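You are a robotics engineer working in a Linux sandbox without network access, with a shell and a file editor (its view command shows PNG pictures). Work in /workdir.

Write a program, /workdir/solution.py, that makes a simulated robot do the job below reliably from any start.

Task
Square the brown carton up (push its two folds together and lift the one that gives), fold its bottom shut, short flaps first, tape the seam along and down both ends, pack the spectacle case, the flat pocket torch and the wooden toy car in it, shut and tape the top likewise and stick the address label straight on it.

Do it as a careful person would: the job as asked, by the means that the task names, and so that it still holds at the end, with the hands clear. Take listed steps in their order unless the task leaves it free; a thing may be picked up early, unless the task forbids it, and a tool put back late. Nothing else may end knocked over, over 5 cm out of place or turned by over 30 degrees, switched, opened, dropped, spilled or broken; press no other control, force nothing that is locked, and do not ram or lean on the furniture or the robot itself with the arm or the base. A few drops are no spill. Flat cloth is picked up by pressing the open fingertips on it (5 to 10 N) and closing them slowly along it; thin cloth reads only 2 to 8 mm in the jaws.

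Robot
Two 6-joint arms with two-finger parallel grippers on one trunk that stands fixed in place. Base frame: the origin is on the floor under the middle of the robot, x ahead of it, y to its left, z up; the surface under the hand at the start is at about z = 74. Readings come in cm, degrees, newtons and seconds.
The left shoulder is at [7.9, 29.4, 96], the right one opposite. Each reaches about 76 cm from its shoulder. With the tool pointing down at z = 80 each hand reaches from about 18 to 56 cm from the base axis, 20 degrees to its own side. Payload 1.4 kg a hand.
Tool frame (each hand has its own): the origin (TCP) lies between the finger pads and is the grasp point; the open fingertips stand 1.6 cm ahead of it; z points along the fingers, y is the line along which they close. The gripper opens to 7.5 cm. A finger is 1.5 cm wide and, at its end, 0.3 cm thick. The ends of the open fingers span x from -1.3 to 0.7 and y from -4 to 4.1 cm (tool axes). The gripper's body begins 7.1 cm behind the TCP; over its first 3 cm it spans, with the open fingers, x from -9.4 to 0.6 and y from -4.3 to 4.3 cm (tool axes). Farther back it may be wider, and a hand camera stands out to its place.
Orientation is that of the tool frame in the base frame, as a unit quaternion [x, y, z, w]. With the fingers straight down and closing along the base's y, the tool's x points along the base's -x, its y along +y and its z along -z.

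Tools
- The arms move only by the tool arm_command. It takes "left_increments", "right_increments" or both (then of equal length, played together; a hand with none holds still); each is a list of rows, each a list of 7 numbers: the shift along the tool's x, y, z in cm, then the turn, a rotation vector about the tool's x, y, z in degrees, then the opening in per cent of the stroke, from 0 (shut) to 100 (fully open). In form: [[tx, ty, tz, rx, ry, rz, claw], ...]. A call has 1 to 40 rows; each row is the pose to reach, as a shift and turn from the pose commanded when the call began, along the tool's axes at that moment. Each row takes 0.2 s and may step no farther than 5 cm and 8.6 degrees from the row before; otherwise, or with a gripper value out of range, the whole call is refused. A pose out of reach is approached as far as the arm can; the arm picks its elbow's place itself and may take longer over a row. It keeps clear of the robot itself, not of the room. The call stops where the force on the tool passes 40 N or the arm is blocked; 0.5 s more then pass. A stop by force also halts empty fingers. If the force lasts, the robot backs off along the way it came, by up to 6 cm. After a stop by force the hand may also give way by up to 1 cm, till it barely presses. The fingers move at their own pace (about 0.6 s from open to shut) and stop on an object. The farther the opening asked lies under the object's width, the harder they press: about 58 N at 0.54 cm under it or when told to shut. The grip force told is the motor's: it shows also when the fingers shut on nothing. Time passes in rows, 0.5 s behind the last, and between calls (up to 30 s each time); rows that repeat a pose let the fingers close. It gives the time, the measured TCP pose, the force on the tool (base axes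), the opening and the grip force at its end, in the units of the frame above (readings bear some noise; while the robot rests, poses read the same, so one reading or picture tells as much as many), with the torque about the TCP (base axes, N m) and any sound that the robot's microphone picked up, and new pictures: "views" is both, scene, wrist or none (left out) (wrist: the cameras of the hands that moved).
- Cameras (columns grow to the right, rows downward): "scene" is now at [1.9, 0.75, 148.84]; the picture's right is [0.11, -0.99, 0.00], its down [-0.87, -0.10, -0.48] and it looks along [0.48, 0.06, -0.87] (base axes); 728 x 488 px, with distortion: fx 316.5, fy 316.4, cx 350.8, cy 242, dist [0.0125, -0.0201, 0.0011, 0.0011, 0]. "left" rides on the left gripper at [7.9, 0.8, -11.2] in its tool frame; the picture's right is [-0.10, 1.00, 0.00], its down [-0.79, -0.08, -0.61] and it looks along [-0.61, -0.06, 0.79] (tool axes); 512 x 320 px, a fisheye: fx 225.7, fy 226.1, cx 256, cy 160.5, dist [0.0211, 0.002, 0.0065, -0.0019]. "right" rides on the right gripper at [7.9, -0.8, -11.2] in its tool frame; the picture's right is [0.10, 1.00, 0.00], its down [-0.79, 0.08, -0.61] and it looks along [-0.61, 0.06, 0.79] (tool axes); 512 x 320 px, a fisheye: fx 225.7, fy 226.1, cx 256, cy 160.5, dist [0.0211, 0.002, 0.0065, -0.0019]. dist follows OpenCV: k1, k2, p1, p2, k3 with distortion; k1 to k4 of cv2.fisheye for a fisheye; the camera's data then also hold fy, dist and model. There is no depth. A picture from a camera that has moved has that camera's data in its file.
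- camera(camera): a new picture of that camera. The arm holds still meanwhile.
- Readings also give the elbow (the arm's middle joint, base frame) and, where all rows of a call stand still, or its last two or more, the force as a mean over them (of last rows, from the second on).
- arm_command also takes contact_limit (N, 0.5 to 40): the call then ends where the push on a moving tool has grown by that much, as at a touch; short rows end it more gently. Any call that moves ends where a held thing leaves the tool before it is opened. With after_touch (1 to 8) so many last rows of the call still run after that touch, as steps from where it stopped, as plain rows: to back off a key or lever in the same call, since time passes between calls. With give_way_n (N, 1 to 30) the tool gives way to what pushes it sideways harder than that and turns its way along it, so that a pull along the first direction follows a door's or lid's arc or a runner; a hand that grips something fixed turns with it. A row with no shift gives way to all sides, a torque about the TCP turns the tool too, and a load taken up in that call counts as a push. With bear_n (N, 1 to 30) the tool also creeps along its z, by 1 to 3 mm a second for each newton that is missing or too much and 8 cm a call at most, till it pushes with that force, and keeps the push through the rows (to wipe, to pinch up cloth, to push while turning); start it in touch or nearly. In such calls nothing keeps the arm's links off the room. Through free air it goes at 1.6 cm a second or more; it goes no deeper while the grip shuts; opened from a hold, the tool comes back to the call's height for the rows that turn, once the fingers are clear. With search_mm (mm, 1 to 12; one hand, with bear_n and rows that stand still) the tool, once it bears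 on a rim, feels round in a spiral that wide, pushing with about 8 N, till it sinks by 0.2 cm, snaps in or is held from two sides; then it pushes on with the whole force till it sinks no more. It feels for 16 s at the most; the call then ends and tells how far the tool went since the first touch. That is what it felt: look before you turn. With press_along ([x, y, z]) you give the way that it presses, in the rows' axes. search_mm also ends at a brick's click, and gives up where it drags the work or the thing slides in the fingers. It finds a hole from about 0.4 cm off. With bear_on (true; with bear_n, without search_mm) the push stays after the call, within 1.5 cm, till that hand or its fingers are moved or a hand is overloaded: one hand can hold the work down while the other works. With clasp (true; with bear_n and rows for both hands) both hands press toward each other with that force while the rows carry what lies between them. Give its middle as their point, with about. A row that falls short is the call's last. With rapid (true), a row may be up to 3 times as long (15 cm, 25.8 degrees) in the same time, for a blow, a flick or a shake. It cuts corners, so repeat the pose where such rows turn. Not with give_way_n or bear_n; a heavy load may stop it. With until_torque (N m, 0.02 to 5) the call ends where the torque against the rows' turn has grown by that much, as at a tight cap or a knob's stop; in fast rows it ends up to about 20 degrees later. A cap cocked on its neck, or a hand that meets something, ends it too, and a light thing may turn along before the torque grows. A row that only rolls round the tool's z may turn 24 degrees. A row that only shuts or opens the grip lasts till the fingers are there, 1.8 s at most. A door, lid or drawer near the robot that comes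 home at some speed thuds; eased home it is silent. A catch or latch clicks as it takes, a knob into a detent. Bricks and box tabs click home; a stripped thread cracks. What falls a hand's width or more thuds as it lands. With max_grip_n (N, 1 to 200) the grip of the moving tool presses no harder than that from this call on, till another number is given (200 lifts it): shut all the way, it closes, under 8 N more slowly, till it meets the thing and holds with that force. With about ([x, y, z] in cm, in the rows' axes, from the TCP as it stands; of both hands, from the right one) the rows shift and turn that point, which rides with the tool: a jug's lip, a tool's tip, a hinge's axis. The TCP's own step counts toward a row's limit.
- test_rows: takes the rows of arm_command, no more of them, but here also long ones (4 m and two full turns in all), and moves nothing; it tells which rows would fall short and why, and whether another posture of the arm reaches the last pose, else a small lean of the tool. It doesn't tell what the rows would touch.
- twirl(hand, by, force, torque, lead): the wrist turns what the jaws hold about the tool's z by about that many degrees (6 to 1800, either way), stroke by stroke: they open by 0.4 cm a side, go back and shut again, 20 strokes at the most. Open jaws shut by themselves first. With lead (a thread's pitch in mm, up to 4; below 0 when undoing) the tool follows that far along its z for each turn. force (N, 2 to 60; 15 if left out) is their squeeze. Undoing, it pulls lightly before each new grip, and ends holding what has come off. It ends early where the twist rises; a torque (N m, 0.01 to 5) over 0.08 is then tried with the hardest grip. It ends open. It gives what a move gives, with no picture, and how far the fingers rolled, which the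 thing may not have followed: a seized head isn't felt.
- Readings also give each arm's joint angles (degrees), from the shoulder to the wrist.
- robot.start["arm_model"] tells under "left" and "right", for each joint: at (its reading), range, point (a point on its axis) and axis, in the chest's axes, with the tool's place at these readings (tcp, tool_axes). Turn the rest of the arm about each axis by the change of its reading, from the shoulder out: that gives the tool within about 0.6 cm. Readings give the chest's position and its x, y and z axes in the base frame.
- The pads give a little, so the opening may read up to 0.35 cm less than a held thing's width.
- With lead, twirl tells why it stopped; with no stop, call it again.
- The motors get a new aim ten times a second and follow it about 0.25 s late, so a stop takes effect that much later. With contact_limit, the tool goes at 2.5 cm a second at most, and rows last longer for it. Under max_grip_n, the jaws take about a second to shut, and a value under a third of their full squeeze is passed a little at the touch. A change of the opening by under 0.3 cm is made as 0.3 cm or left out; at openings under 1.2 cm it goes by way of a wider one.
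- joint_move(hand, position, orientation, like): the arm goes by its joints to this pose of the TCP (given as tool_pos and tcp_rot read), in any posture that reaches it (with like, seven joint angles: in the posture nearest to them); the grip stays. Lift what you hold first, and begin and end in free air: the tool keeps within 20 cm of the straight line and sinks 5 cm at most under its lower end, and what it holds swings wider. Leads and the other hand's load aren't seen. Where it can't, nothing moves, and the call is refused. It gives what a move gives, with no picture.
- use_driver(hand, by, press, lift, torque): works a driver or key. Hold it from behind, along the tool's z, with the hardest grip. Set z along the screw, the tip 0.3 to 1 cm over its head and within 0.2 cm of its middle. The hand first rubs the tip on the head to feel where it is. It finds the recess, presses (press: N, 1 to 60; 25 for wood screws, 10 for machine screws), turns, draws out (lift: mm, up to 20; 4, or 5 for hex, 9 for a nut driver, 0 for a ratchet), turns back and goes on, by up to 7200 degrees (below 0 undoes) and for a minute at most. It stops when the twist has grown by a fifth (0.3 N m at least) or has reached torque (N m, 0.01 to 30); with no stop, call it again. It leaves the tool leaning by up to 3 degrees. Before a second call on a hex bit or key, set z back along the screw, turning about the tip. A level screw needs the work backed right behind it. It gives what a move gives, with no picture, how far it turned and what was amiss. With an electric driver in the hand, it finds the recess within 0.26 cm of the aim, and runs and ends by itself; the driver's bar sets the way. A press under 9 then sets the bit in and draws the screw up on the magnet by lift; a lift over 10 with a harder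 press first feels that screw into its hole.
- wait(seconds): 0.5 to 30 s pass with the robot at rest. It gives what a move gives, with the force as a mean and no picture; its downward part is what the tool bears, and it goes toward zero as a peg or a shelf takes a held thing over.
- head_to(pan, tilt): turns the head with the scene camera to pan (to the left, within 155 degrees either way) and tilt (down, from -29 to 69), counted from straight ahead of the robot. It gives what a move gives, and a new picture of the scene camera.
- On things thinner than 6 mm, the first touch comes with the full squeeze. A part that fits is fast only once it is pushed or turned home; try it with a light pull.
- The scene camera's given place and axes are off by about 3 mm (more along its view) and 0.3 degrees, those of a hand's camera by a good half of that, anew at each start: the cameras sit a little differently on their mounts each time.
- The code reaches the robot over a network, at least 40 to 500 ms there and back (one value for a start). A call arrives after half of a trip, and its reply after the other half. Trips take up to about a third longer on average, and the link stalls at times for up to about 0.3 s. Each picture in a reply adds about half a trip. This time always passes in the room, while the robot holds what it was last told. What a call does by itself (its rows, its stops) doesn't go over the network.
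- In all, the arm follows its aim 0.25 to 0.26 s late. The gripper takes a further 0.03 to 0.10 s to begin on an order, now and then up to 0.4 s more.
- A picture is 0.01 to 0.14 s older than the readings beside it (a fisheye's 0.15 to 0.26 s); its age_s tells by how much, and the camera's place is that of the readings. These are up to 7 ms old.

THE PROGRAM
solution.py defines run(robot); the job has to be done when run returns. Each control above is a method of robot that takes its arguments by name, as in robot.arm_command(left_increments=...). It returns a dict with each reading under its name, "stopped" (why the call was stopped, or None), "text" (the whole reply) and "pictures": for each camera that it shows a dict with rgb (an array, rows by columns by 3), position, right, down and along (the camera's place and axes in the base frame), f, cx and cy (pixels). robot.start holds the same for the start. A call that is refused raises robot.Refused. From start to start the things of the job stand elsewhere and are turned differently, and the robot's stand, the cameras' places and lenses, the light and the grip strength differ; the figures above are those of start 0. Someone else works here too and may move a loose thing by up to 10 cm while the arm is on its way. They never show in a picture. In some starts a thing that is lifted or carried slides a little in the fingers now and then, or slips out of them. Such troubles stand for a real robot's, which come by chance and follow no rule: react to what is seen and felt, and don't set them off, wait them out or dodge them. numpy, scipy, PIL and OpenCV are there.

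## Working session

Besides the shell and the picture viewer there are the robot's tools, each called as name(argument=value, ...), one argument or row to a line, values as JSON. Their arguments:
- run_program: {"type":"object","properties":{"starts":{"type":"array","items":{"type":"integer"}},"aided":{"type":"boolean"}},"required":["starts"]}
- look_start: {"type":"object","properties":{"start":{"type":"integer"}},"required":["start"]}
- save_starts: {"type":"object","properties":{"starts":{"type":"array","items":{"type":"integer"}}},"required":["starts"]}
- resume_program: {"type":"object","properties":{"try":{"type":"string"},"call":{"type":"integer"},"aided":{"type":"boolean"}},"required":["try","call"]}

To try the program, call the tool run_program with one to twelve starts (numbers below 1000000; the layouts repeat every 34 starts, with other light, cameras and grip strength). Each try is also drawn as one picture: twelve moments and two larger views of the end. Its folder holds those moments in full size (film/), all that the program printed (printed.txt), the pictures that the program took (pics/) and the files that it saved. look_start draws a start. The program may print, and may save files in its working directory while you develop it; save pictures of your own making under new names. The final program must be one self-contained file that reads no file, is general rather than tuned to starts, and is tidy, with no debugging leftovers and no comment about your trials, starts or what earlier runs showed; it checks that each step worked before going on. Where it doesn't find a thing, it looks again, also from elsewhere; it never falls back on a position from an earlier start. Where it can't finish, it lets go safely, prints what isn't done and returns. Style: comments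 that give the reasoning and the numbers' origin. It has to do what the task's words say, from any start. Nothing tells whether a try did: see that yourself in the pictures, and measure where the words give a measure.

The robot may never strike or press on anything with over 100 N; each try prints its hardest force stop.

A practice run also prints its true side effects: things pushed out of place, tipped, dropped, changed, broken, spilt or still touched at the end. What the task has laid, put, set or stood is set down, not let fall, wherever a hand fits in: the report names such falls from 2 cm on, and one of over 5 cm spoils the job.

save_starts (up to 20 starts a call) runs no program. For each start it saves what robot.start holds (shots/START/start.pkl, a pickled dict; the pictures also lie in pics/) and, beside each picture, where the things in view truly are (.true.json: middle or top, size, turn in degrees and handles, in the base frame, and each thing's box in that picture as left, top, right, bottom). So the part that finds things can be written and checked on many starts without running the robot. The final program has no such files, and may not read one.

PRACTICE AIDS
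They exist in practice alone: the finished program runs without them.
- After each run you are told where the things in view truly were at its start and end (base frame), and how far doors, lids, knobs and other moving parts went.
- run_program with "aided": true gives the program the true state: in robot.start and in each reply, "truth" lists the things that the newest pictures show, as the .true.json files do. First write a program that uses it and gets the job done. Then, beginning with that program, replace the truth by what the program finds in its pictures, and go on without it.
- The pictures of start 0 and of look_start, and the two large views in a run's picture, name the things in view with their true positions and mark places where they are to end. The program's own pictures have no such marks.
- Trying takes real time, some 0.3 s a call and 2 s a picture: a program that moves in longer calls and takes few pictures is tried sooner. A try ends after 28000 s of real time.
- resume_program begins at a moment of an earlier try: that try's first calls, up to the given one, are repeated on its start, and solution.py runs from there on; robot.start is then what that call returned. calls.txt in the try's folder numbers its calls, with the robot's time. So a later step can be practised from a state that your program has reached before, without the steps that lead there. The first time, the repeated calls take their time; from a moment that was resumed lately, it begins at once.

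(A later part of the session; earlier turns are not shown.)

run_program(
  starts=[100,102,104,105,108,111,114,124,110,113,115,116],
  aided=true,
)

```text
start 100: the program ran to its end; ended at 2233 s after 939 calls; force stops 0; side effects: none; picture: runs/083_start100/film.png
truly, at the start (base frame, cm): brown carton middle [51.9, -22.9, 74.2], turned -88.0 degrees; spectacle case middle [47.7, 3.0, 75.7], turned -125.0 degrees; brown carton inside top [47.4, -23.0, 82.3], turned -88.0 degrees; flat pocket torch middle [71.0, -21.0, 75.5], turned 137.0 degrees; wooden toy car middle [36.2, -2.2, 75.9], turned 99.0 degrees; address label middle [75.4, 1.1, 81.5], turned -80.0 degrees; brown carton left bottom flap middle [43.0, -20.2, 74.8], turned to 0.0 degrees (shut 90.0, open 0.0); brown carton front bottom flap middle [42.8, -23.2, 74.2], turned to 0.0 degrees (shut 90.0, open 0.0); brown carton back bottom flap middle [43.5, -39.2, 75.1], turned to 0.0 degrees (shut 90.0, open 0.0); brown carton left wall middle [51.8, -19.8, 74.8], turned to 2.0 degrees (shut 90.0, open 0.0); brown carton back wall middle [52.6, -38.8, 75.1], turned to 178.0 degrees (shut 90.0, open 0.0); brown carton left top flap middle [60.5, -19.5, 74.8], turned to 0.0 degrees (shut 90.0, open 0.0); brown carton front top flap middle [61.0, -22.5, 74.2], turned to 0.0 degrees (shut 90.0, open 0.0); brown carton back top flap middle [61.7, -38.4, 75.1], turned to 0.0 degrees (shut 90.0, open 0.0)
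truly, at the end (base frame, cm): brown carton middle [51.1, -13.8, 79.2], turned -51.0 degrees; brown carton inside top [44.7, -19.0, 74.8], turned -51.0 degrees; wooden toy car middle [46.9, -16.5, 76.4], turned 129.0 degrees; address label middle [43.2, -18.2, 84.5], turned -124.0 degrees
truly, parts that move: brown carton left bottom flap turns from 90 (shut) to 0 (open) degrees: 0 at the start, 0 to 96.3 on the way, 89.7 at the end; brown carton front bottom flap turns from 90 (shut) to 0 (open) degrees: 0 at the start, -36.9 to 90.3 on the way, 90 at the end; brown carton back bottom flap turns from 90 (shut) to 0 (open) degrees: 0 at the start, -11 to 90.3 on the way, 89.9 at the end; brown carton left wall turns from 90 (shut) to 0 (open) degrees: 2 at the start, 2 to 135 on the way, 89.5 at the end; brown carton back wall turns from 90 (shut) to 0 (open) degrees: 178 at the start, 45 to 178 on the way, 90.5 at the end; brown carton left top flap turns from 90 (shut) to 0 (open) degrees: 0 at the start, -0.5 to 90 on the way, 89.7 at the end; brown carton front top flap turns from 90 (shut) to 0 (open) degrees: 0 at the start, -31.4 to 90.3 on the way, 90 at the end; brown carton back top flap turns from 90 (shut) to 0 (open) degrees: 0 at the start, -39.3 to 90.3 on the way, 90 at the end

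start 102: the program ran to its end; ended at 1669 s after 733 calls; force stops 0; side effects: none; picture: runs/083_start102/film.png
truly, at the start (base frame, cm): brown carton middle [37.0, -12.0, 74.2], turned -90.0 degrees; spectacle case middle [32.8, 26.2, 75.7], turned -44.0 degrees; brown carton inside top [32.5, -12.0, 82.3], turned -90.0 degrees; flat pocket torch middle [51.1, 25.9, 75.5], turned 157.0 degrees; wooden toy car middle [27.4, 6.9, 75.9], turned -165.0 degrees; address label middle [56.5, 13.0, 81.5], turned -90.0 degrees; brown carton left bottom flap middle [28.3, -9.0, 74.8], turned to 0.0 degrees (shut 90.0, open 0.0); brown carton left wall middle [37.0, -9.0, 74.8], turned to 2.0 degrees (shut 90.0, open 0.0); brown carton front bottom flap middle [27.9, -12.0, 74.2], turned to 0.0 degrees (shut 90.0, open 0.0); brown carton left top flap middle [45.7, -9.0, 74.8], turned to 0.0 degrees (shut 90.0, open 0.0); brown carton front top flap middle [46.1, -12.0, 74.2], turned to 0.0 degrees (shut 90.0, open 0.0); brown carton back bottom flap middle [27.9, -28.0, 75.1], turned to 0.0 degrees (shut 90.0, open 0.0); brown carton back wall middle [37.0, -28.0, 75.1], turned to 178.0 degrees (shut 90.0, open 0.0); brown carton back top flap middle [46.1, -28.0, 75.1], turned to 0.0 degrees (shut 90.0, open 0.0); label feeder middle [59.1, 13.0, 77.7], turned -90.0 degrees
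truly, at the end (base frame, cm): brown carton middle [49.9, -12.6, 79.3], turned -48.0 degrees; brown carton inside top [43.8, -18.0, 74.8], turned -48.0 degrees; wooden toy car middle [48.3, -15.2, 76.3], turned -50.0 degrees; address label middle [46.1, -15.3, 84.7], turned -136.0 degrees; blue tape gun middle [41.6, -55.5, 76.9], turned 7.0 degrees
truly, parts that move: brown carton left bottom flap turns from 90 (shut) to 0 (open) degrees: 0 at the start, 0 to 98.1 on the way, 89.7 at the end; brown carton left wall turns from 90 (shut) to 0 (open) degrees: 2 at the start, 2 to 132.3 on the way, 90 at the end; brown carton front bottom flap turns from 90 (shut) to 0 (open) degrees: 0 at the start, -37.4 to 90.3 on the way, 89.9 at the end; brown carton left top flap turns from 90 (shut) to 0 (open) degrees: 0 at the start, -0.6 to 96.9 on the way, 89.8 at the end; brown carton front top flap turns from 90 (shut) to 0 (open) degrees: 0 at the start, -31.2 to 90.3 on the way, 88.3 at the end; brown carton back bottom flap turns from 90 (shut) to 0 (open) degrees: 0 at the start, -12.7 to 90.3 on the way, 89.9 at the end; brown carton back wall turns from 90 (shut) to 0 (open) degrees: 178 at the start, 47.7 to 178 on the way, 90 at the end; brown carton back top flap turns from 90 (shut) to 0 (open) degrees: 0 at the start, -36 to 90.3 on the way, 90.1 at the end

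start 104: the program ran to its end; ended at 1746 s after 828 calls; force stops 0; side effects: none; picture: runs/083_start104/film.png
truly, at the start (base frame, cm): spectacle case middle [51.0, 19.5, 75.7], turned 174.0 degrees; brown carton inside top [49.5, -17.8, 82.3], turned -90.0 degrees; flat pocket torch middle [39.0, 1.5, 75.5], turned 166.0 degrees; wooden toy car middle [28.2, 8.7, 75.9], turned -93.0 degrees; address label middle [52.3, 5.1, 81.5], turned -94.0 degrees; brown carton left bottom flap middle [45.3, -14.7, 74.8], turned to 0.0 degrees (shut 90.0, open 0.0); brown carton front bottom flap middle [44.9, -17.8, 74.2], turned to 0.0 degrees (shut 90.0, open 0.0); brown carton back bottom flap middle [44.8, -33.7, 75.1], turned to 0.0 degrees (shut 90.0, open 0.0); brown carton left wall middle [54.0, -14.8, 74.8], turned to 2.0 degrees (shut 90.0, open 0.0); label feeder middle [54.9, 5.0, 77.7], turned -94.0 degrees; brown carton back wall middle [53.9, -33.8, 75.1], turned to 178.0 degrees (shut 90.0, open 0.0); brown carton left top flap middle [62.8, -14.8, 74.8], turned to 0.0 degrees (shut 90.0, open 0.0)
truly, at the end (base frame, cm): flat pocket torch middle [39.5, -21.3, 79.6], turned -50.0 degrees; wooden toy car middle [46.8, -17.2, 76.4], turned 129.0 degrees; address label middle [45.5, -16.8, 84.5], turned -138.0 degrees; blue tape gun middle [43.1, -52.4, 76.9], turned 11.0 degrees
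truly, parts that move: brown carton left bottom flap turns from 90 (shut) to 0 (open) degrees: 0 at the start, -6.1 to 95 on the way, 89.7 at the end; brown carton front bottom flap turns from 90 (shut) to 0 (open) degrees: 0 at the start, -39.7 to 90.3 on the way, 89.8 at the end; brown carton back bottom flap turns from 90 (shut) to 0 (open) degrees: 0 at the start, -11.9 to 90.3 on the way, 90 at the end; brown carton left wall turns from 90 (shut) to 0 (open) degrees: 2 at the start, 2 to 135 on the way, 89 at the end; brown carton back wall turns from 90 (shut) to 0 (open) degrees: 178 at the start, 45 to 178 on the way, 91 at the end; brown carton left top flap turns from 90 (shut) to 0 (open) degrees: 0 at the start, -1.2 to 90 on the way, 90 at the end; brown carton front top flap turns from 90 (shut) to 0 (open) degrees: 0 at the start, -36.5 to 90.3 on the way, 89.7 at the end; brown carton back top flap turns from 90 (shut) to 0 (open) degrees: 0 at the start, -37.5 to 90.3 on the way, 90.3 at the end

start 105: the program ran to its end; ended at 1522 s after 720 calls; force stops 0; side effects: none; picture: runs/083_start105/film.png
truly, at the start (base frame, cm): brown carton middle [47.0, -17.0, 74.2], turned -90.0 degrees; spectacle case middle [41.6, 19.4, 75.7], turned -20.0 degrees; brown carton inside top [42.5, -17.0, 82.3], turned -90.0 degrees; flat pocket torch middle [54.1, 8.8, 75.5], turned -91.0 degrees; wooden toy car middle [31.1, 7.2, 75.9], turned 86.0 degrees; address label middle [66.5, 8.0, 81.5], turned -90.0 degrees; brown carton front bottom flap middle [37.9, -17.0, 74.2], turned to 0.0 degrees (shut 90.0, open 0.0); brown carton left bottom flap middle [38.3, -14.0, 74.8], turned to 0.0 degrees (shut 90.0, open 0.0);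 brown carton back bottom flap middle [37.9, -33.0, 75.1], turned to 0.0 degrees (shut 90.0, open 0.0); brown carton left wall middle [47.0, -14.0, 74.8], turned to 2.0 degrees (shut 90.0, open 0.0); brown carton back wall middle [47.0, -33.0, 75.1], turned to 178.0 degrees (shut 90.0, open 0.0); brown carton left top flap middle [55.7, -14.0, 74.8], turned to 0.0 degrees (shut 90.0, open 0.0); brown carton front top flap middle [56.1, -17.0, 74.2], turned to 0.0 degrees (shut 90.0, open 0.0); brown carton back top flap middle [56.1, -33.0, 75.1], turned to 0.0 degrees (shut 90.0, open 0.0); label feeder middle [69.1, 8.0, 77.7], turned -90.0 degrees
truly, at the end (base frame, cm): flat pocket torch middle [39.9, -22.2, 79.6], turned 129.0 degrees; address label middle [46.2, -17.4, 84.5], turned -142.0 degrees
truly, parts that move: brown carton front bottom flap turns from 90 (shut) to 0 (open) degrees: 0 at the start, -39 to 90.3 on the way, 89.9 at the end; brown carton left bottom flap turns from 90 (shut) to 0 (open) degrees: 0 at the start, 0 to 90 on the way, 89.7 at the end; brown carton back bottom flap turns from 90 (shut) to 0 (open) degrees: 0 at the start, -12.7 to 90.3 on the way, 90 at the end; brown carton left wall turns from 90 (shut) to 0 (open) degrees: 2 at the start, 2 to 131.8 on the way, 89.6 at the end; brown carton back wall turns from 90 (shut) to 0 (open) degrees: 178 at the start, 48.2 to 178 on the way, 90.4 at the end; brown carton left top flap turns from 90 (shut) to 0 (open) degrees: 0 at the start, -0.9 to 90 on the way, 90 at the end; brown carton front top flap turns from 90 (shut) to 0 (open) degrees: 0 at the start, -30.6 to 90.3 on the way, 90.2 at the end; brown carton back top flap turns from 90 (shut) to 0 (open) degrees: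 0 at the start, -43.2 to 90.3 on the way, 90.3 at the end

start 108: the program ran to its end; ended at 1593 s after 703 calls; force stops 0; side effects: none; picture: runs/083_start108/film.png
truly, at the start (base frame, cm): brown carton middle [36.3, -18.0, 74.2], turned -95.0 degrees; spectacle case middle [40.3, 21.2, 75.7], turned 163.0 degrees; brown carton inside top [31.8, -17.6, 82.3], turned -95.0 degrees; flat pocket torch middle [40.4, 8.8, 75.5], turned -33.0 degrees; wooden toy car middle [28.7, 5.3, 75.9], turned 79.0 degrees; address label middle [58.6, -5.7, 81.5], turned -94.0 degrees; brown carton front bottom flap middle [27.2, -17.3, 74.2], turned to 0.0 degrees (shut 90.0, open 0.0); brown carton left bottom flap middle [27.8, -14.3, 74.8], turned to 0.0 degrees (shut 90.0, open 0.0); brown carton left wall middle [36.5, -15.0, 74.8], turned to 2.0 degrees (shut 90.0, open 0.0); brown carton back wall middle [34.9, -34.0, 75.1], turned to 178.0 degrees (shut 90.0, open 0.0); brown carton back bottom flap middle [25.8, -33.2, 75.1], turned to 0.0 degrees (shut 90.0, open 0.0); brown carton front top flap middle [45.4, -18.8, 74.2], turned to 0.0 degrees (shut 90.0, open 0.0); brown carton left top flap middle [45.2, -15.8, 74.8], turned to 0.0 degrees (shut 90.0, open 0.0); brown carton back top flap middle [44.0, -34.7, 75.1], turned to 0.0 degrees (shut 90.0, open 0.0); label feeder middle [61.2, -5.9, 77.7], turned -94.0 degrees
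truly, at the end (base frame, cm): brown carton middle [49.7, -13.7, 79.2], turned -50.0 degrees; wooden toy car middle [47.8, -16.5, 76.4], turned -49.0 degrees; address label middle [46.3, -16.0, 84.5], turned -139.0 degrees
truly, parts that move: brown carton front bottom flap turns from 90 (shut) to 0 (open) degrees: 0 at the start, -39.2 to 90.3 on the way, 89.9 at the end; brown carton left bottom flap turns from 90 (shut) to 0 (open) degrees: 0 at the start, -5.5 to 90 on the way, 89.7 at the end; brown carton left wall turns from 90 (shut) to 0 (open) degrees: 2 at the start, 2 to 132.8 on the way, 90.2 at the end; brown carton back wall turns from 90 (shut) to 0 (open) degrees: 178 at the start, 47.2 to 178 on the way, 89.8 at the end; brown carton back bottom flap turns from 90 (shut) to 0 (open) degrees: 0 at the start, -13.8 to 90.3 on the way, 89.9 at the end; brown carton front top flap turns from 90 (shut) to 0 (open) degrees: 0 at the start, -34.1 to 90 on the way, 89.9 at the end; brown carton left top flap turns from 90 (shut) to 0 (open) degrees: 0 at the start, -1.7 to 90 on the way, 89.9 at the end; brown carton back top flap turns from 90 (shut) to 0 (open) degrees: 0 at the start, -42.9 to 90.3 on the way, 90.2 at the end

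start 111: the program ran to its end; ended at 1250 s after 496 calls; force stops 1, the hardest at 40 N; side effects: lost carton back top is still touched; lost carton back bottom is still touched; picture: runs/083_start111/film.png
truly, at the start (base frame, cm): brown carton middle [34.7, -10.1, 74.2], turned -88.0 degrees; spectacle case middle [27.8, 28.4, 75.7], turned 161.0 degrees; brown carton inside top [30.3, -10.3, 82.3], turned -88.0 degrees; flat pocket torch middle [48.2, 21.3, 75.5], turned 55.0 degrees; wooden toy car middle [35.1, 13.2, 75.9], turned -26.0 degrees; address label middle [59.4, 11.4, 81.5], turned -82.0 degrees; brown carton left bottom flap middle [25.9, -7.4, 74.8], turned to 0.0 degrees (shut 90.0, open 0.0); brown carton left wall middle [34.6, -7.1, 74.8], turned to 2.0 degrees (shut 90.0, open 0.0); brown carton front bottom flap middle [25.6, -10.4, 74.2], turned to 0.0 degrees (shut 90.0, open 0.0); brown carton left top flap middle [43.4, -6.8, 74.8], turned to 0.0 degrees (shut 90.0, open 0.0); brown carton back bottom flap middle [26.2, -26.4, 75.1], turned to 0.0 degrees (shut 90.0, open 0.0); brown carton back wall middle [35.3, -26.1, 75.1], turned to 178.0 degrees (shut 90.0, open 0.0); brown carton front top flap middle [43.9, -9.8, 74.2], turned to 0.0 degrees (shut 90.0, open 0.0); brown carton back top flap middle [44.4, -25.8, 75.1], turned to 0.0 degrees (shut 90.0, open 0.0); label feeder middle [62.0, 11.8, 77.7], turned -82.0 degrees; carton leaflet middle [70.1, -21.1, 87.3], turned -97.0 degrees
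truly, at the end (base frame, cm): brown carton middle [27.7, 50.8, 93.3], turned 88.0 degrees; spectacle case middle [27.8, 28.4, 75.7], turned 161.0 degrees; flat pocket torch middle [51.9, 24.3, 75.5], turned 60.0 degrees; wooden toy car middle [42.9, 26.9, 75.9], turned 90.0 degrees; address label middle [59.4, 11.4, 81.5], turned -82.0 degrees; brown carton back bottom flap middle [12.7, 58.9, 100.9], turned to 1.2 degrees (shut 90.0, open 0.0); brown carton back wall middle [11.5, 52.9, 94.1], turned to 91.9 degrees (shut 90.0, open 0.0); brown carton left bottom flap middle [20.0, 49.7, 102.0], turned to 88.1 degrees (shut 90.0, open 0.0); brown carton left wall middle [19.2, 43.5, 101.1], turned to 88.1 degrees (shut 90.0, open 0.0); brown carton front bottom flap middle [26.4, 56.6, 99.7], turned to 34.9 degrees (shut 90.0, open 0.0); brown carton right bottom flap middle [20.3, 60.6, 92.8], turned to 83.0 degrees (shut 90.0, open 0.0); brown carton back top flap middle [10.0, 47.0, 87.3], turned to -4.2 degrees (shut 90.0, open 0.0); brown carton right wall middle [19.9, 60.2, 86.3], turned to 88.1 degrees (shut 90.0, open 0.0); brown carton right top flap middle [18.9, 54.4, 79.8], turned to 1.3 degrees (shut 90.0, open 0.0)
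truly, parts that move: brown carton left bottom flap turns from 90 (shut) to 0 (open) degrees: 0 at the start, -2 to 137.4 on the way, 88.1 at the end; brown carton left wall turns from 90 (shut) to 0 (open) degrees: 2 at the start, 2 to 133.4 on the way, 88.1 at the end; brown carton front bottom flap turns from 90 (shut) to 0 (open) degrees: 0 at the start, -36.1 to 77.3 on the way, 34.9 at the end; brown carton left top flap turns from 90 (shut) to 0 (open) degrees: 0 at the start, -2.8 to 0 on the way, -1.1 at the end; brown carton back bottom flap turns from 90 (shut) to 0 (open) degrees: 0 at the start, -22.6 to 89.5 on the way, 1.2 at the end; brown carton back wall turns from 90 (shut) to 0 (open) degrees: 178 at the start, 46.5 to 178 on the way, 91.9 at the end; brown carton front top flap turns from 90 (shut) to 0 (open) degrees: 0 at the start, -0.7 to 8.5 on the way, -0.7 at the end; brown carton back top flap turns from 90 (shut) to 0 (open) degrees: 0 at the start, -13 to 13.3 on the way, -4.2 at the end

start 114: the program ran to its end; ended at 2266 s after 1013 calls; force stops 1, the hardest at 40 N; side effects: none; picture: runs/083_start114/film.png
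truly, at the start (base frame, cm): brown carton middle [34.3, -13.2, 74.2], turned -73.0 degrees; spectacle case middle [32.4, 22.1, 75.7], turned 146.0 degrees; brown carton inside top [30.0, -14.4, 82.3], turned -73.0 degrees; flat pocket torch middle [46.6, 5.8, 75.5], turned 14.0 degrees; wooden toy car middle [46.5, 17.5, 75.9], turned 98.0 degrees; address label middle [61.7, 6.5, 81.5], turned -76.0 degrees; brown carton left bottom flap middle [25.1, -12.8, 74.8], turned to 0.0 degrees (shut 90.0, open 0.0); brown carton front bottom flap middle [25.6, -15.8, 74.2], turned to 0.0 degrees (shut 90.0, open 0.0); brown carton left wall middle [33.4, -10.3, 74.8], turned to 2.0 degrees (shut 90.0, open 0.0); brown carton back bottom flap middle [30.1, -31.1, 75.1], turned to 0.0 degrees (shut 90.0, open 0.0); brown carton back wall middle [38.9, -28.5, 75.1], turned to 178.0 degrees (shut 90.0, open 0.0); brown carton left top flap middle [41.8, -7.8, 74.8], turned to 0.0 degrees (shut 90.0, open 0.0); brown carton front top flap middle [43.1, -10.5, 74.2], turned to 0.0 degrees (shut 90.0, open 0.0); brown carton back top flap middle [47.6, -25.8, 75.1], turned to 0.0 degrees (shut 90.0, open 0.0); carton leaflet middle [63.9, -29.6, 87.3], turned -89.0 degrees
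truly, at the end (base frame, cm): brown carton inside top [43.4, -19.1, 74.8], turned -43.0 degrees; wooden toy car middle [46.2, -17.1, 76.4], turned -43.0 degrees; address label middle [20.1, 20.1, 74.1], turned 27.0 degrees; blue tape gun middle [40.3, -62.0, 76.9], turned -4.0 degrees; brown carton back wall middle [37.8, -25.1, 79.2], turned to 90.0 degrees (shut 90.0, open 0.0)
truly, parts that move: brown carton left bottom flap turns from 90 (shut) to 0 (open) degrees: 0 at the start, -0.7 to 101 on the way, 89.7 at the end; brown carton front bottom flap turns from 90 (shut) to 0 (open) degrees: 0 at the start, -38.1 to 90.3 on the way, 90 at the end; brown carton left wall turns from 90 (shut) to 0 (open) degrees: 2 at the start, 2 to 131.4 on the way, 90 at the end; brown carton back bottom flap turns from 90 (shut) to 0 (open) degrees: 0 at the start, -16.5 to 90.3 on the way, 90 at the end; brown carton back wall turns from 90 (shut) to 0 (open) degrees: 178 at the start, 48.6 to 178 on the way, 90 at the end; brown carton left top flap turns from 90 (shut) to 0 (open) degrees: 0 at the start, -1.8 to 93.8 on the way, 90 at the end; brown carton front top flap turns from 90 (shut) to 0 (open) degrees: 0 at the start, -38.5 to 90.3 on the way, 90.3 at the end; brown carton back top flap turns from 90 (shut) to 0 (open) degrees: 0 at the start, -38.4 to 90.3 on the way, 90.2 at the end

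start 124: the program ran to its end; ended at 1959 s after 905 calls; force stops 0; side effects: none; picture: runs/083_start124/film.png
truly, at the start (base frame, cm): brown carton middle [35.2, -26.7, 74.2], turned -87.0 degrees; spectacle case middle [49.2, 10.9, 75.7], turned 88.0 degrees; brown carton inside top [30.7, -27.0, 82.3], turned -87.0 degrees; flat pocket torch middle [44.0, -3.9, 75.5], turned -33.0 degrees; wooden toy car middle [30.1, 5.4, 75.9], turned 115.0 degrees; address label middle [60.7, -11.5, 81.5], turned -64.0 degrees; brown carton left wall middle [35.0, -23.7, 74.8], turned to 2.0 degrees (shut 90.0, open 0.0); brown carton back wall middle [36.1, -42.7, 75.1], turned to 178.0 degrees (shut 90.0, open 0.0); brown carton front top flap middle [44.3, -26.2, 74.2], turned to 0.0 degrees (shut 90.0, open 0.0); brown carton front bottom flap middle [26.1, -27.3, 74.2], turned to 0.0 degrees (shut 90.0, open 0.0); brown carton left top flap middle [43.7, -23.2, 74.8], turned to 0.0 degrees (shut 90.0, open 0.0); brown carton left bottom flap middle [26.3, -24.2, 74.8], turned to 0.0 degrees (shut 90.0, open 0.0); brown carton back top flap middle [45.2, -42.1, 75.1], turned to 0.0 degrees (shut 90.0, open 0.0); brown carton back bottom flap middle [27.0, -43.2, 75.1], turned to 0.0 degrees (shut 90.0, open 0.0); label feeder middle [63.0, -10.3, 77.7], turned -64.0 degrees; blue tape gun middle [51.4, -67.5, 76.9], turned 18.0 degrees
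truly, at the end (base frame, cm): brown carton middle [42.4, -26.0, 79.2], turned -41.0 degrees; wooden toy car middle [39.2, -27.3, 76.4], turned -38.0 degrees; address label middle [38.8, -29.3, 84.5], turned -131.0 degrees; brown carton back wall middle [31.9, -38.5, 79.2], turned to 90.7 degrees (shut 90.0, open 0.0); brown carton back top flap middle [34.5, -35.4, 84.3], turned to 90.3 degrees (shut 90.0, open 0.0); brown carton left top flap middle [31.8, -27.6, 83.9], turned to 90.0 degrees (shut 90.0, open 0.0); brown carton right top flap middle [42.5, -36.9, 83.9], turned to 90.0 degrees (shut 90.0, open 0.0); brown carton left wall middle [28.7, -24.9, 79.2], turned to 89.3 degrees (shut 90.0, open 0.0); brown carton front top flap middle [39.8, -29.0, 84.3], turned to 90.0 degrees (shut 90.0, open 0.0)
truly, parts that move: brown carton left wall turns from 90 (shut) to 0 (open) degrees: 2 at the start, 2 to 130.3 on the way, 89.3 at the end; brown carton back wall turns from 90 (shut) to 0 (open) degrees: 178 at the start, 49.7 to 178 on the way, 90.7 at the end; brown carton front top flap turns from 90 (shut) to 0 (open) degrees: 0 at the start, -36.7 to 90.3 on the way, 90 at the end; brown carton front bottom flap turns from 90 (shut) to 0 (open) degrees: 0 at the start, -39.6 to 90.3 on the way, 90 at the end; brown carton left top flap turns from 90 (shut) to 0 (open) degrees: 0 at the start, -1.3 to 94.2 on the way, 90 at the end; brown carton left bottom flap turns from 90 (shut) to 0 (open) degrees: 0 at the start, -6.8 to 92.9 on the way, 89.7 at the end; brown carton back top flap turns from 90 (shut) to 0 (open) degrees: 0 at the start, -37.8 to 90.3 on the way, 90.3 at the end; brown carton back bottom flap turns from 90 (shut) to 0 (open) degrees: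 0 at the start, -18.6 to 90.3 on the way, 90 at the end

start 110: the program ran to its end; ended at 302 s after 176 calls; force stops 0; side effects: none; picture: runs/083_start110/film.png
truly, at the start (base frame, cm): brown carton middle [52.0, -17.0, 74.2], turned -90.0 degrees; spectacle case middle [45.7, 24.6, 75.7], turned 23.0 degrees; brown carton inside top [47.5, -17.0, 82.3], turned -90.0 degrees; flat pocket torch middle [55.4, -1.6, 75.5], turned -163.0 degrees; wooden toy car middle [50.3, 13.2, 75.9], turned -11.0 degrees; address label middle [71.5, 8.0, 81.5], turned -90.0 degrees; brown carton left bottom flap middle [43.3, -14.0, 74.8], turned to 0.0 degrees (shut 90.0, open 0.0); brown carton front bottom flap middle [42.9, -17.0, 74.2], turned to 0.0 degrees (shut 90.0, open 0.0); brown carton left wall middle [52.0, -14.0, 74.8], turned to 2.0 degrees (shut 90.0, open 0.0); brown carton back bottom flap middle [42.9, -33.0, 75.1], turned to 0.0 degrees (shut 90.0, open 0.0); brown carton back wall middle [52.0, -33.0, 75.1], turned to 178.0 degrees (shut 90.0, open 0.0); brown carton left top flap middle [60.7, -14.0, 74.8], turned to 0.0 degrees (shut 90.0, open 0.0); brown carton front top flap middle [61.1, -17.0, 74.2], turned to 0.0 degrees (shut 90.0, open 0.0); brown carton back top flap middle [61.1, -33.0, 75.1], turned to 0.0 degrees (shut 90.0, open 0.0)
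truly, at the end (base frame, cm): brown carton middle [45.9, -26.7, 87.1], turned 19.0 degrees; spectacle case middle [45.7, 24.6, 75.7], turned 23.0 degrees; brown carton inside top [43.2, -19.0, 91.6], turned 19.0 degrees; flat pocket torch middle [37.8, 5.2, 75.5], turned -90.0 degrees; wooden toy car middle [50.3, 13.2, 75.9], turned -11.0 degrees; address label middle [71.5, 8.0, 81.5], turned -90.0 degrees; brown carton left bottom flap middle [39.3, -23.1, 95.9], turned to -0.1 degrees (shut 90.0, open 0.0); brown carton left wall middle [39.3, -23.1, 87.1], turned to 40.5 degrees (shut 90.0, open 0.0); brown carton front bottom flap middle [45.9, -26.6, 96.3], turned to 1.3 degrees (shut 90.0, open 0.0)
truly, parts that move: brown carton left bottom flap turns from 90 (shut) to 0 (open) degrees: 0 at the start, -1.5 to 0.7 on the way, -0.1 at the end; brown carton front bottom flap turns from 90 (shut) to 0 (open) degrees: 0 at the start, 0 to 4 on the way, 1.3 at the end; brown carton left wall turns from 90 (shut) to 0 (open) degrees: 2 at the start, 2 to 101.9 on the way, 40.5 at the end; brown carton back bottom flap turns from 90 (shut) to 0 (open) degrees: 0 at the start, -9.6 to 3.6 on the way, 0.3 at the end; brown carton back wall turns from 90 (shut) to 0 (open) degrees: 178 at the start, 78.1 to 178 on the way, 139.5 at the end; brown carton left top flap turns from 90 (shut) to 0 (open) degrees: 0 at the start, -1.4 to 0 on the way, -1.2 at the end; brown carton front top flap turns from 90 (shut) to 0 (open) degrees: 0 at the start, 0 to 3 on the way, 1.4 at the end; brown carton back top flap turns from 90 (shut) to 0 (open) degrees: 0 at the start, -2.2 to 0.9 on the way, -1 at the end

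start 113: the program ran to its end; ended at 1664 s after 713 calls; force stops 0; side effects: none; picture: runs/083_start113/film.png
truly, at the start (base frame, cm): spectacle case middle [57.5, 23.6, 75.7], turned -140.0 degrees; brown carton inside top [48.6, -17.3, 82.3], turned -109.0 degrees; flat pocket torch middle [56.9, 3.1, 75.5], turned -132.0 degrees; wooden toy car middle [42.5, 4.0, 75.9], turned -7.0 degrees; address label middle [71.8, 14.6, 81.5], turned -69.0 degrees; brown carton front bottom flap middle [44.1, -15.8, 74.2], turned to 0.0 degrees (shut 90.0, open 0.0); brown carton left bottom flap middle [45.5, -13.1, 74.8], turned to 0.0 degrees (shut 90.0, open 0.0); brown carton back bottom flap middle [39.0, -30.9, 75.1], turned to 0.0 degrees (shut 90.0, open 0.0); brown carton right bottom flap middle [38.4, -33.9, 74.5], turned to -0.0 degrees (shut 90.0, open 0.0); brown carton left wall middle [53.8, -15.9, 74.8], turned to 2.0 degrees (shut 90.0, open 0.0); brown carton back wall middle [47.6, -33.9, 75.1], turned to 178.0 degrees (shut 90.0, open 0.0); brown carton left top flap middle [62.0, -18.8, 74.8], turned to 0.0 degrees (shut 90.0, open 0.0); brown carton front top flap middle [61.4, -21.7, 74.2], turned to 0.0 degrees (shut 90.0, open 0.0); brown carton back top flap middle [56.2, -36.9, 75.1], turned to 0.0 degrees (shut 90.0, open 0.0)
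truly, at the end (base frame, cm): brown carton middle [51.9, -13.2, 79.2], turned -52.0 degrees; brown carton inside top [45.4, -18.2, 74.8], turned -52.0 degrees; wooden toy car middle [47.9, -15.6, 76.4], turned -51.0 degrees
truly, parts that move: brown carton front bottom flap turns from 90 (shut) to 0 (open) degrees: 0 at the start, -37.9 to 90.3 on the way, 89.9 at the end; brown carton left bottom flap turns from 90 (shut) to 0 (open) degrees: 0 at the start, -2.5 to 104.8 on the way, 89.7 at the end; brown carton back bottom flap turns from 90 (shut) to 0 (open) degrees: 0 at the start, -13.3 to 90.3 on the way, 89.9 at the end; brown carton right bottom flap turns from 90 (shut) to 0 (open) degrees: -0 at the start, -3.3 to 124.5 on the way, 89.7 at the end; brown carton left wall turns from 90 (shut) to 0 (open) degrees: 2 at the start, 2 to 135 on the way, 89 at the end; brown carton back wall turns from 90 (shut) to 0 (open) degrees: 178 at the start, 45 to 178 on the way, 91 at the end; brown carton left top flap turns from 90 (shut) to 0 (open) degrees: 0 at the start, -1 to 93.9 on the way, 90 at the end; brown carton front top flap turns from 90 (shut) to 0 (open) degrees: 0 at the start, -32.3 to 90.3 on the way, 90.1 at the end

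start 115: the program ran to its end; ended at 1557 s after 668 calls; force stops 0; side effects: none; picture: runs/083_start115/film.png
truly, at the start (base frame, cm): brown carton middle [51.9, -23.3, 74.2], turned -87.0 degrees; spectacle case middle [39.9, 17.3, 75.7], turned -148.0 degrees; brown carton inside top [47.5, -23.6, 82.3], turned -87.0 degrees; flat pocket torch middle [54.3, -2.6, 75.5], turned 120.0 degrees; wooden toy car middle [38.7, 2.8, 75.9], turned 25.0 degrees; address label middle [66.5, 3.0, 81.5], turned -90.0 degrees; brown carton left bottom flap middle [43.0, -20.8, 74.8], turned to 0.0 degrees (shut 90.0, open 0.0); brown carton front bottom flap middle [42.8, -23.9, 74.2], turned to 0.0 degrees (shut 90.0, open 0.0); brown carton left wall middle [51.7, -20.3, 74.8], turned to 2.0 degrees (shut 90.0, open 0.0); brown carton back bottom flap middle [43.7, -39.8, 75.1], turned to 0.0 degrees (shut 90.0, open 0.0); brown carton back wall middle [52.8, -39.3, 75.1], turned to 178.0 degrees (shut 90.0, open 0.0); brown carton left top flap middle [60.5, -19.8, 74.8], turned to 0.0 degrees (shut 90.0, open 0.0); brown carton front top flap middle [61.0, -22.8, 74.2], turned to 0.0 degrees (shut 90.0, open 0.0); label feeder middle [69.1, 3.0, 77.7], turned -90.0 degrees; brown carton back top flap middle [62.0, -38.8, 75.1], turned to 0.0 degrees (shut 90.0, open 0.0)
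truly, at the end (base frame, cm): flat pocket torch middle [41.3, -20.0, 79.6], turned -52.0 degrees; address label middle [46.4, -16.7, 84.5], turned -141.0 degrees
truly, parts that move: brown carton left bottom flap turns from 90 (shut) to 0 (open) degrees: 0 at the start, 0 to 90.7 on the way, 89.7 at the end; brown carton front bottom flap turns from 90 (shut) to 0 (open) degrees: 0 at the start, -39.8 to 90.3 on the way, 89.9 at the end; brown carton left wall turns from 90 (shut) to 0 (open) degrees: 2 at the start, 2 to 135 on the way, 89.9 at the end; brown carton back bottom flap turns from 90 (shut) to 0 (open) degrees: 0 at the start, -14.3 to 90.3 on the way, 89.9 at the end; brown carton back wall turns from 90 (shut) to 0 (open) degrees: 178 at the start, 45 to 178 on the way, 90.1 at the end; brown carton left top flap turns from 90 (shut) to 0 (open) degrees: 0 at the start, -0.8 to 91.4 on the way, 89.8 at the end; brown carton front top flap turns from 90 (shut) to 0 (open) degrees: 0 at the start, -33.9 to 90.3 on the way, 90 at the end; brown carton back top flap turns from 90 (shut) to 0 (open) degrees: 0 at the start, -38.5 to 90.3 on the way, 90.1 at the end

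start 116: the program ran to its end; ended at 1058 s after 535 calls; force stops 0; side effects: none; picture: runs/083_start116/film.png
truly, at the start (base frame, cm): brown carton middle [50.5, -13.2, 74.2], turned -97.0 degrees; spectacle case middle [51.3, 35.7, 75.7], turned 123.0 degrees; brown carton inside top [46.1, -12.7, 82.3], turned -97.0 degrees; flat pocket torch middle [54.3, 10.9, 75.5], turned 149.0 degrees; wooden toy car middle [41.7, 20.2, 75.9], turned -150.0 degrees; address label middle [67.1, 25.5, 81.5], turned -74.0 degrees; brown carton left bottom flap middle [42.2, -9.2, 74.8], turned to 0.0 degrees (shut 90.0, open 0.0); brown carton front bottom flap middle [41.5, -12.1, 74.2], turned to 0.0 degrees (shut 90.0, open 0.0); brown carton back bottom flap middle [39.6, -28.0, 75.1], turned to 0.0 degrees (shut 90.0, open 0.0); brown carton left wall middle [50.9, -10.2, 74.8], turned to 2.0 degrees (shut 90.0, open 0.0); brown carton back wall middle [48.6, -29.1, 75.1], turned to 178.0 degrees (shut 90.0, open 0.0); label feeder middle [69.5, 26.2, 77.7], turned -74.0 degrees; brown carton left top flap middle [59.6, -11.3, 74.8], turned to 0.0 degrees (shut 90.0, open 0.0); brown carton front top flap middle [59.6, -14.3, 74.2], turned to 0.0 degrees (shut 90.0, open 0.0)
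truly, at the end (base frame, cm): brown carton middle [72.5, -8.6, 79.2], turned -77.0 degrees; spectacle case middle [51.3, 35.7, 75.7], turned 123.0 degrees; brown carton inside top [64.6, -10.4, 74.8], turned -77.0 degrees; flat pocket torch middle [54.3, 10.9, 75.5], turned 149.0 degrees; wooden toy car middle [41.7, 20.2, 75.9], turned -150.0 degrees; address label middle [67.1, 25.5, 81.5], turned -74.0 degrees
truly, parts that move: brown carton left bottom flap turns from 90 (shut) to 0 (open) degrees: 0 at the start, -0.6 to 93.5 on the way, 89.9 at the end; brown carton front bottom flap turns from 90 (shut) to 0 (open) degrees: 0 at the start, -36.8 to 90.3 on the way, 90.2 at the end; brown carton back bottom flap turns from 90 (shut) to 0 (open) degrees: 0 at the start, -4.9 to 90.3 on the way, 90.2 at the end; brown carton left wall turns from 90 (shut) to 0 (open) degrees: 2 at the start, 2 to 134.4 on the way, 89.3 at the end; brown carton back wall turns from 90 (shut) to 0 (open) degrees: 178 at the start, 45.6 to 178 on the way, 90.7 at the end; brown carton left top flap turns from 90 (shut) to 0 (open) degrees: 0 at the start, 0 to 0 on the way, -0 at the end; brown carton front top flap turns from 90 (shut) to 0 (open) degrees: 0 at the start, -1 to 10 on the way, 0.8 at the end; brown carton back top flap turns from 90 (shut) to 0 (open) degrees: 0 at the start, -1.3 to 2 on the way, 0.8 at the end
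```

```bash
cd /workdir; tools/b2 083; for s in 100 102 104 105 108 111 114 124 110 113 115 116; do echo -n "$s: "; grep -E "^(Not done|The carton is)" runs/083_start$s/printed.txt; done
```

```text
-- 100 (L32)
   #493  plan -1.3 move the flat pocket torch () right [40.  3.] 
   the label does not show on the carton #797stick_label>lay_label 
   the label is not straight on the carton #857stick_label x3
   Not done: stick the label on 
-- 102 (L0)
   The carton is packed, taped and labelled. 
-- 104 (L2)
   The carton is packed, taped and labelled. 
-- 105 (L3)
   The carton is packed, taped and labelled. 
-- 108 (L6)
   The carton is packed, taped and labelled. 
-- 110 (L8)
   the right arm does not get through #102form_carton>set_square>take_long_flap>grasp_flap>arrive>travel 
   lost sight of the carton #124form_carton>set_square>take_long_flap>grasp_flap>see_again 
   #128  plan -2.0 take a long flap (4, -75, -1) l work4/ball29@1=-1.0 
   cannot get hold of a flap #169form_carton>set_square>take_long_flap>grasp_flap 
   #174  plan -9.7 take a long flap (4, -75, -1) l reach@0=-2.2 
   found no way to take a long flap #175form_carton>set_square>take_long_flap 
   Not done: square the carton up; fold the bottom shut; tape t 
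-- 111 (L9)
   #3  plan -1.2 reach the carton's folds ((28, 40, 0, 0), (28, 0, 0, 0)) l label@7=-0.6 r tape gun@1=2.6 x3
   #146  plan -1.9 stand the carton up (25, 6, -75, 6.2) l work6/ball23@8=-1.2 
   lost sight of the carton #199shut_end>slide_to>see_again 
   #400 taping: lost sight of the carton 
   lost sight of the carton #449tape_seam>see_again 
   lost sight of the carton #455take_stock>see_again x3
   Not done: tape the bottom; turn the carton over; pack the go 
-- 113 (L11)
   #599  plan -1.2 hold the carton for the tape (7, 20, -110, -90) l mate@3=0.6 
   The carton is packed, taped and labelled. 
-- 114 (L12)
   stopped in row 6  #147form_carton>square_up>has_opened>search>park>travel 
   #189  plan -1.4 stand the carton up (25, 6, -75, 7) l own@0=0.1 
   the left arm does not get through #194form_carton>stand_up>grasp_flap>arrive>travel 
   #202  plan -1.3 stand the carton up (25, 6, -75, 7) l own@0=0.2 
   cannot find the label #977stick_label>lay_label>take_label>search x4
   Not done: stick the label on 
-- 115 (L13)
   The carton is packed, taped and labelled. 
-- 116 (L14)
   cannot get hold of a flap #385turn_over>stand_up>grasp_flap x4
   Not done: turn the carton over; pack the goods; fold the top 
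-- 124 (L22)
   #289 taping: a move was stopped in row 8 (right hand): the held t 
   #829  plan -1.8 reach the label (1, -30, 30, 20) l work1/ball34@0=0.0 
   cannot get hold of the label #843stick_label>lay_label>take_label 
   The carton is packed, taped and labelled. 
100: Not done: stick the label on
102: The carton is packed, taped and labelled.
104: The carton is packed, taped and labelled.
105: The carton is packed, taped and labelled.
108: The carton is packed, taped and labelled.
111: Not done: tape the bottom; turn the carton over; pack the goods; fold the top shut; tape the top; stick the label on
114: Not done: stick the label on
124: The carton is packed, taped and labelled.
110: Not done: square the carton up; fold the bottom shut; tape the bottom; turn the carton over; pack the goods; fold the top shut; tape the top; stick the label on
113: The carton is packed, taped and labelled.
115: The carton is packed, taped and labelled.
116: Not done: turn the carton over; pack the goods; fold the top shut; tape the top; stick the label on
```

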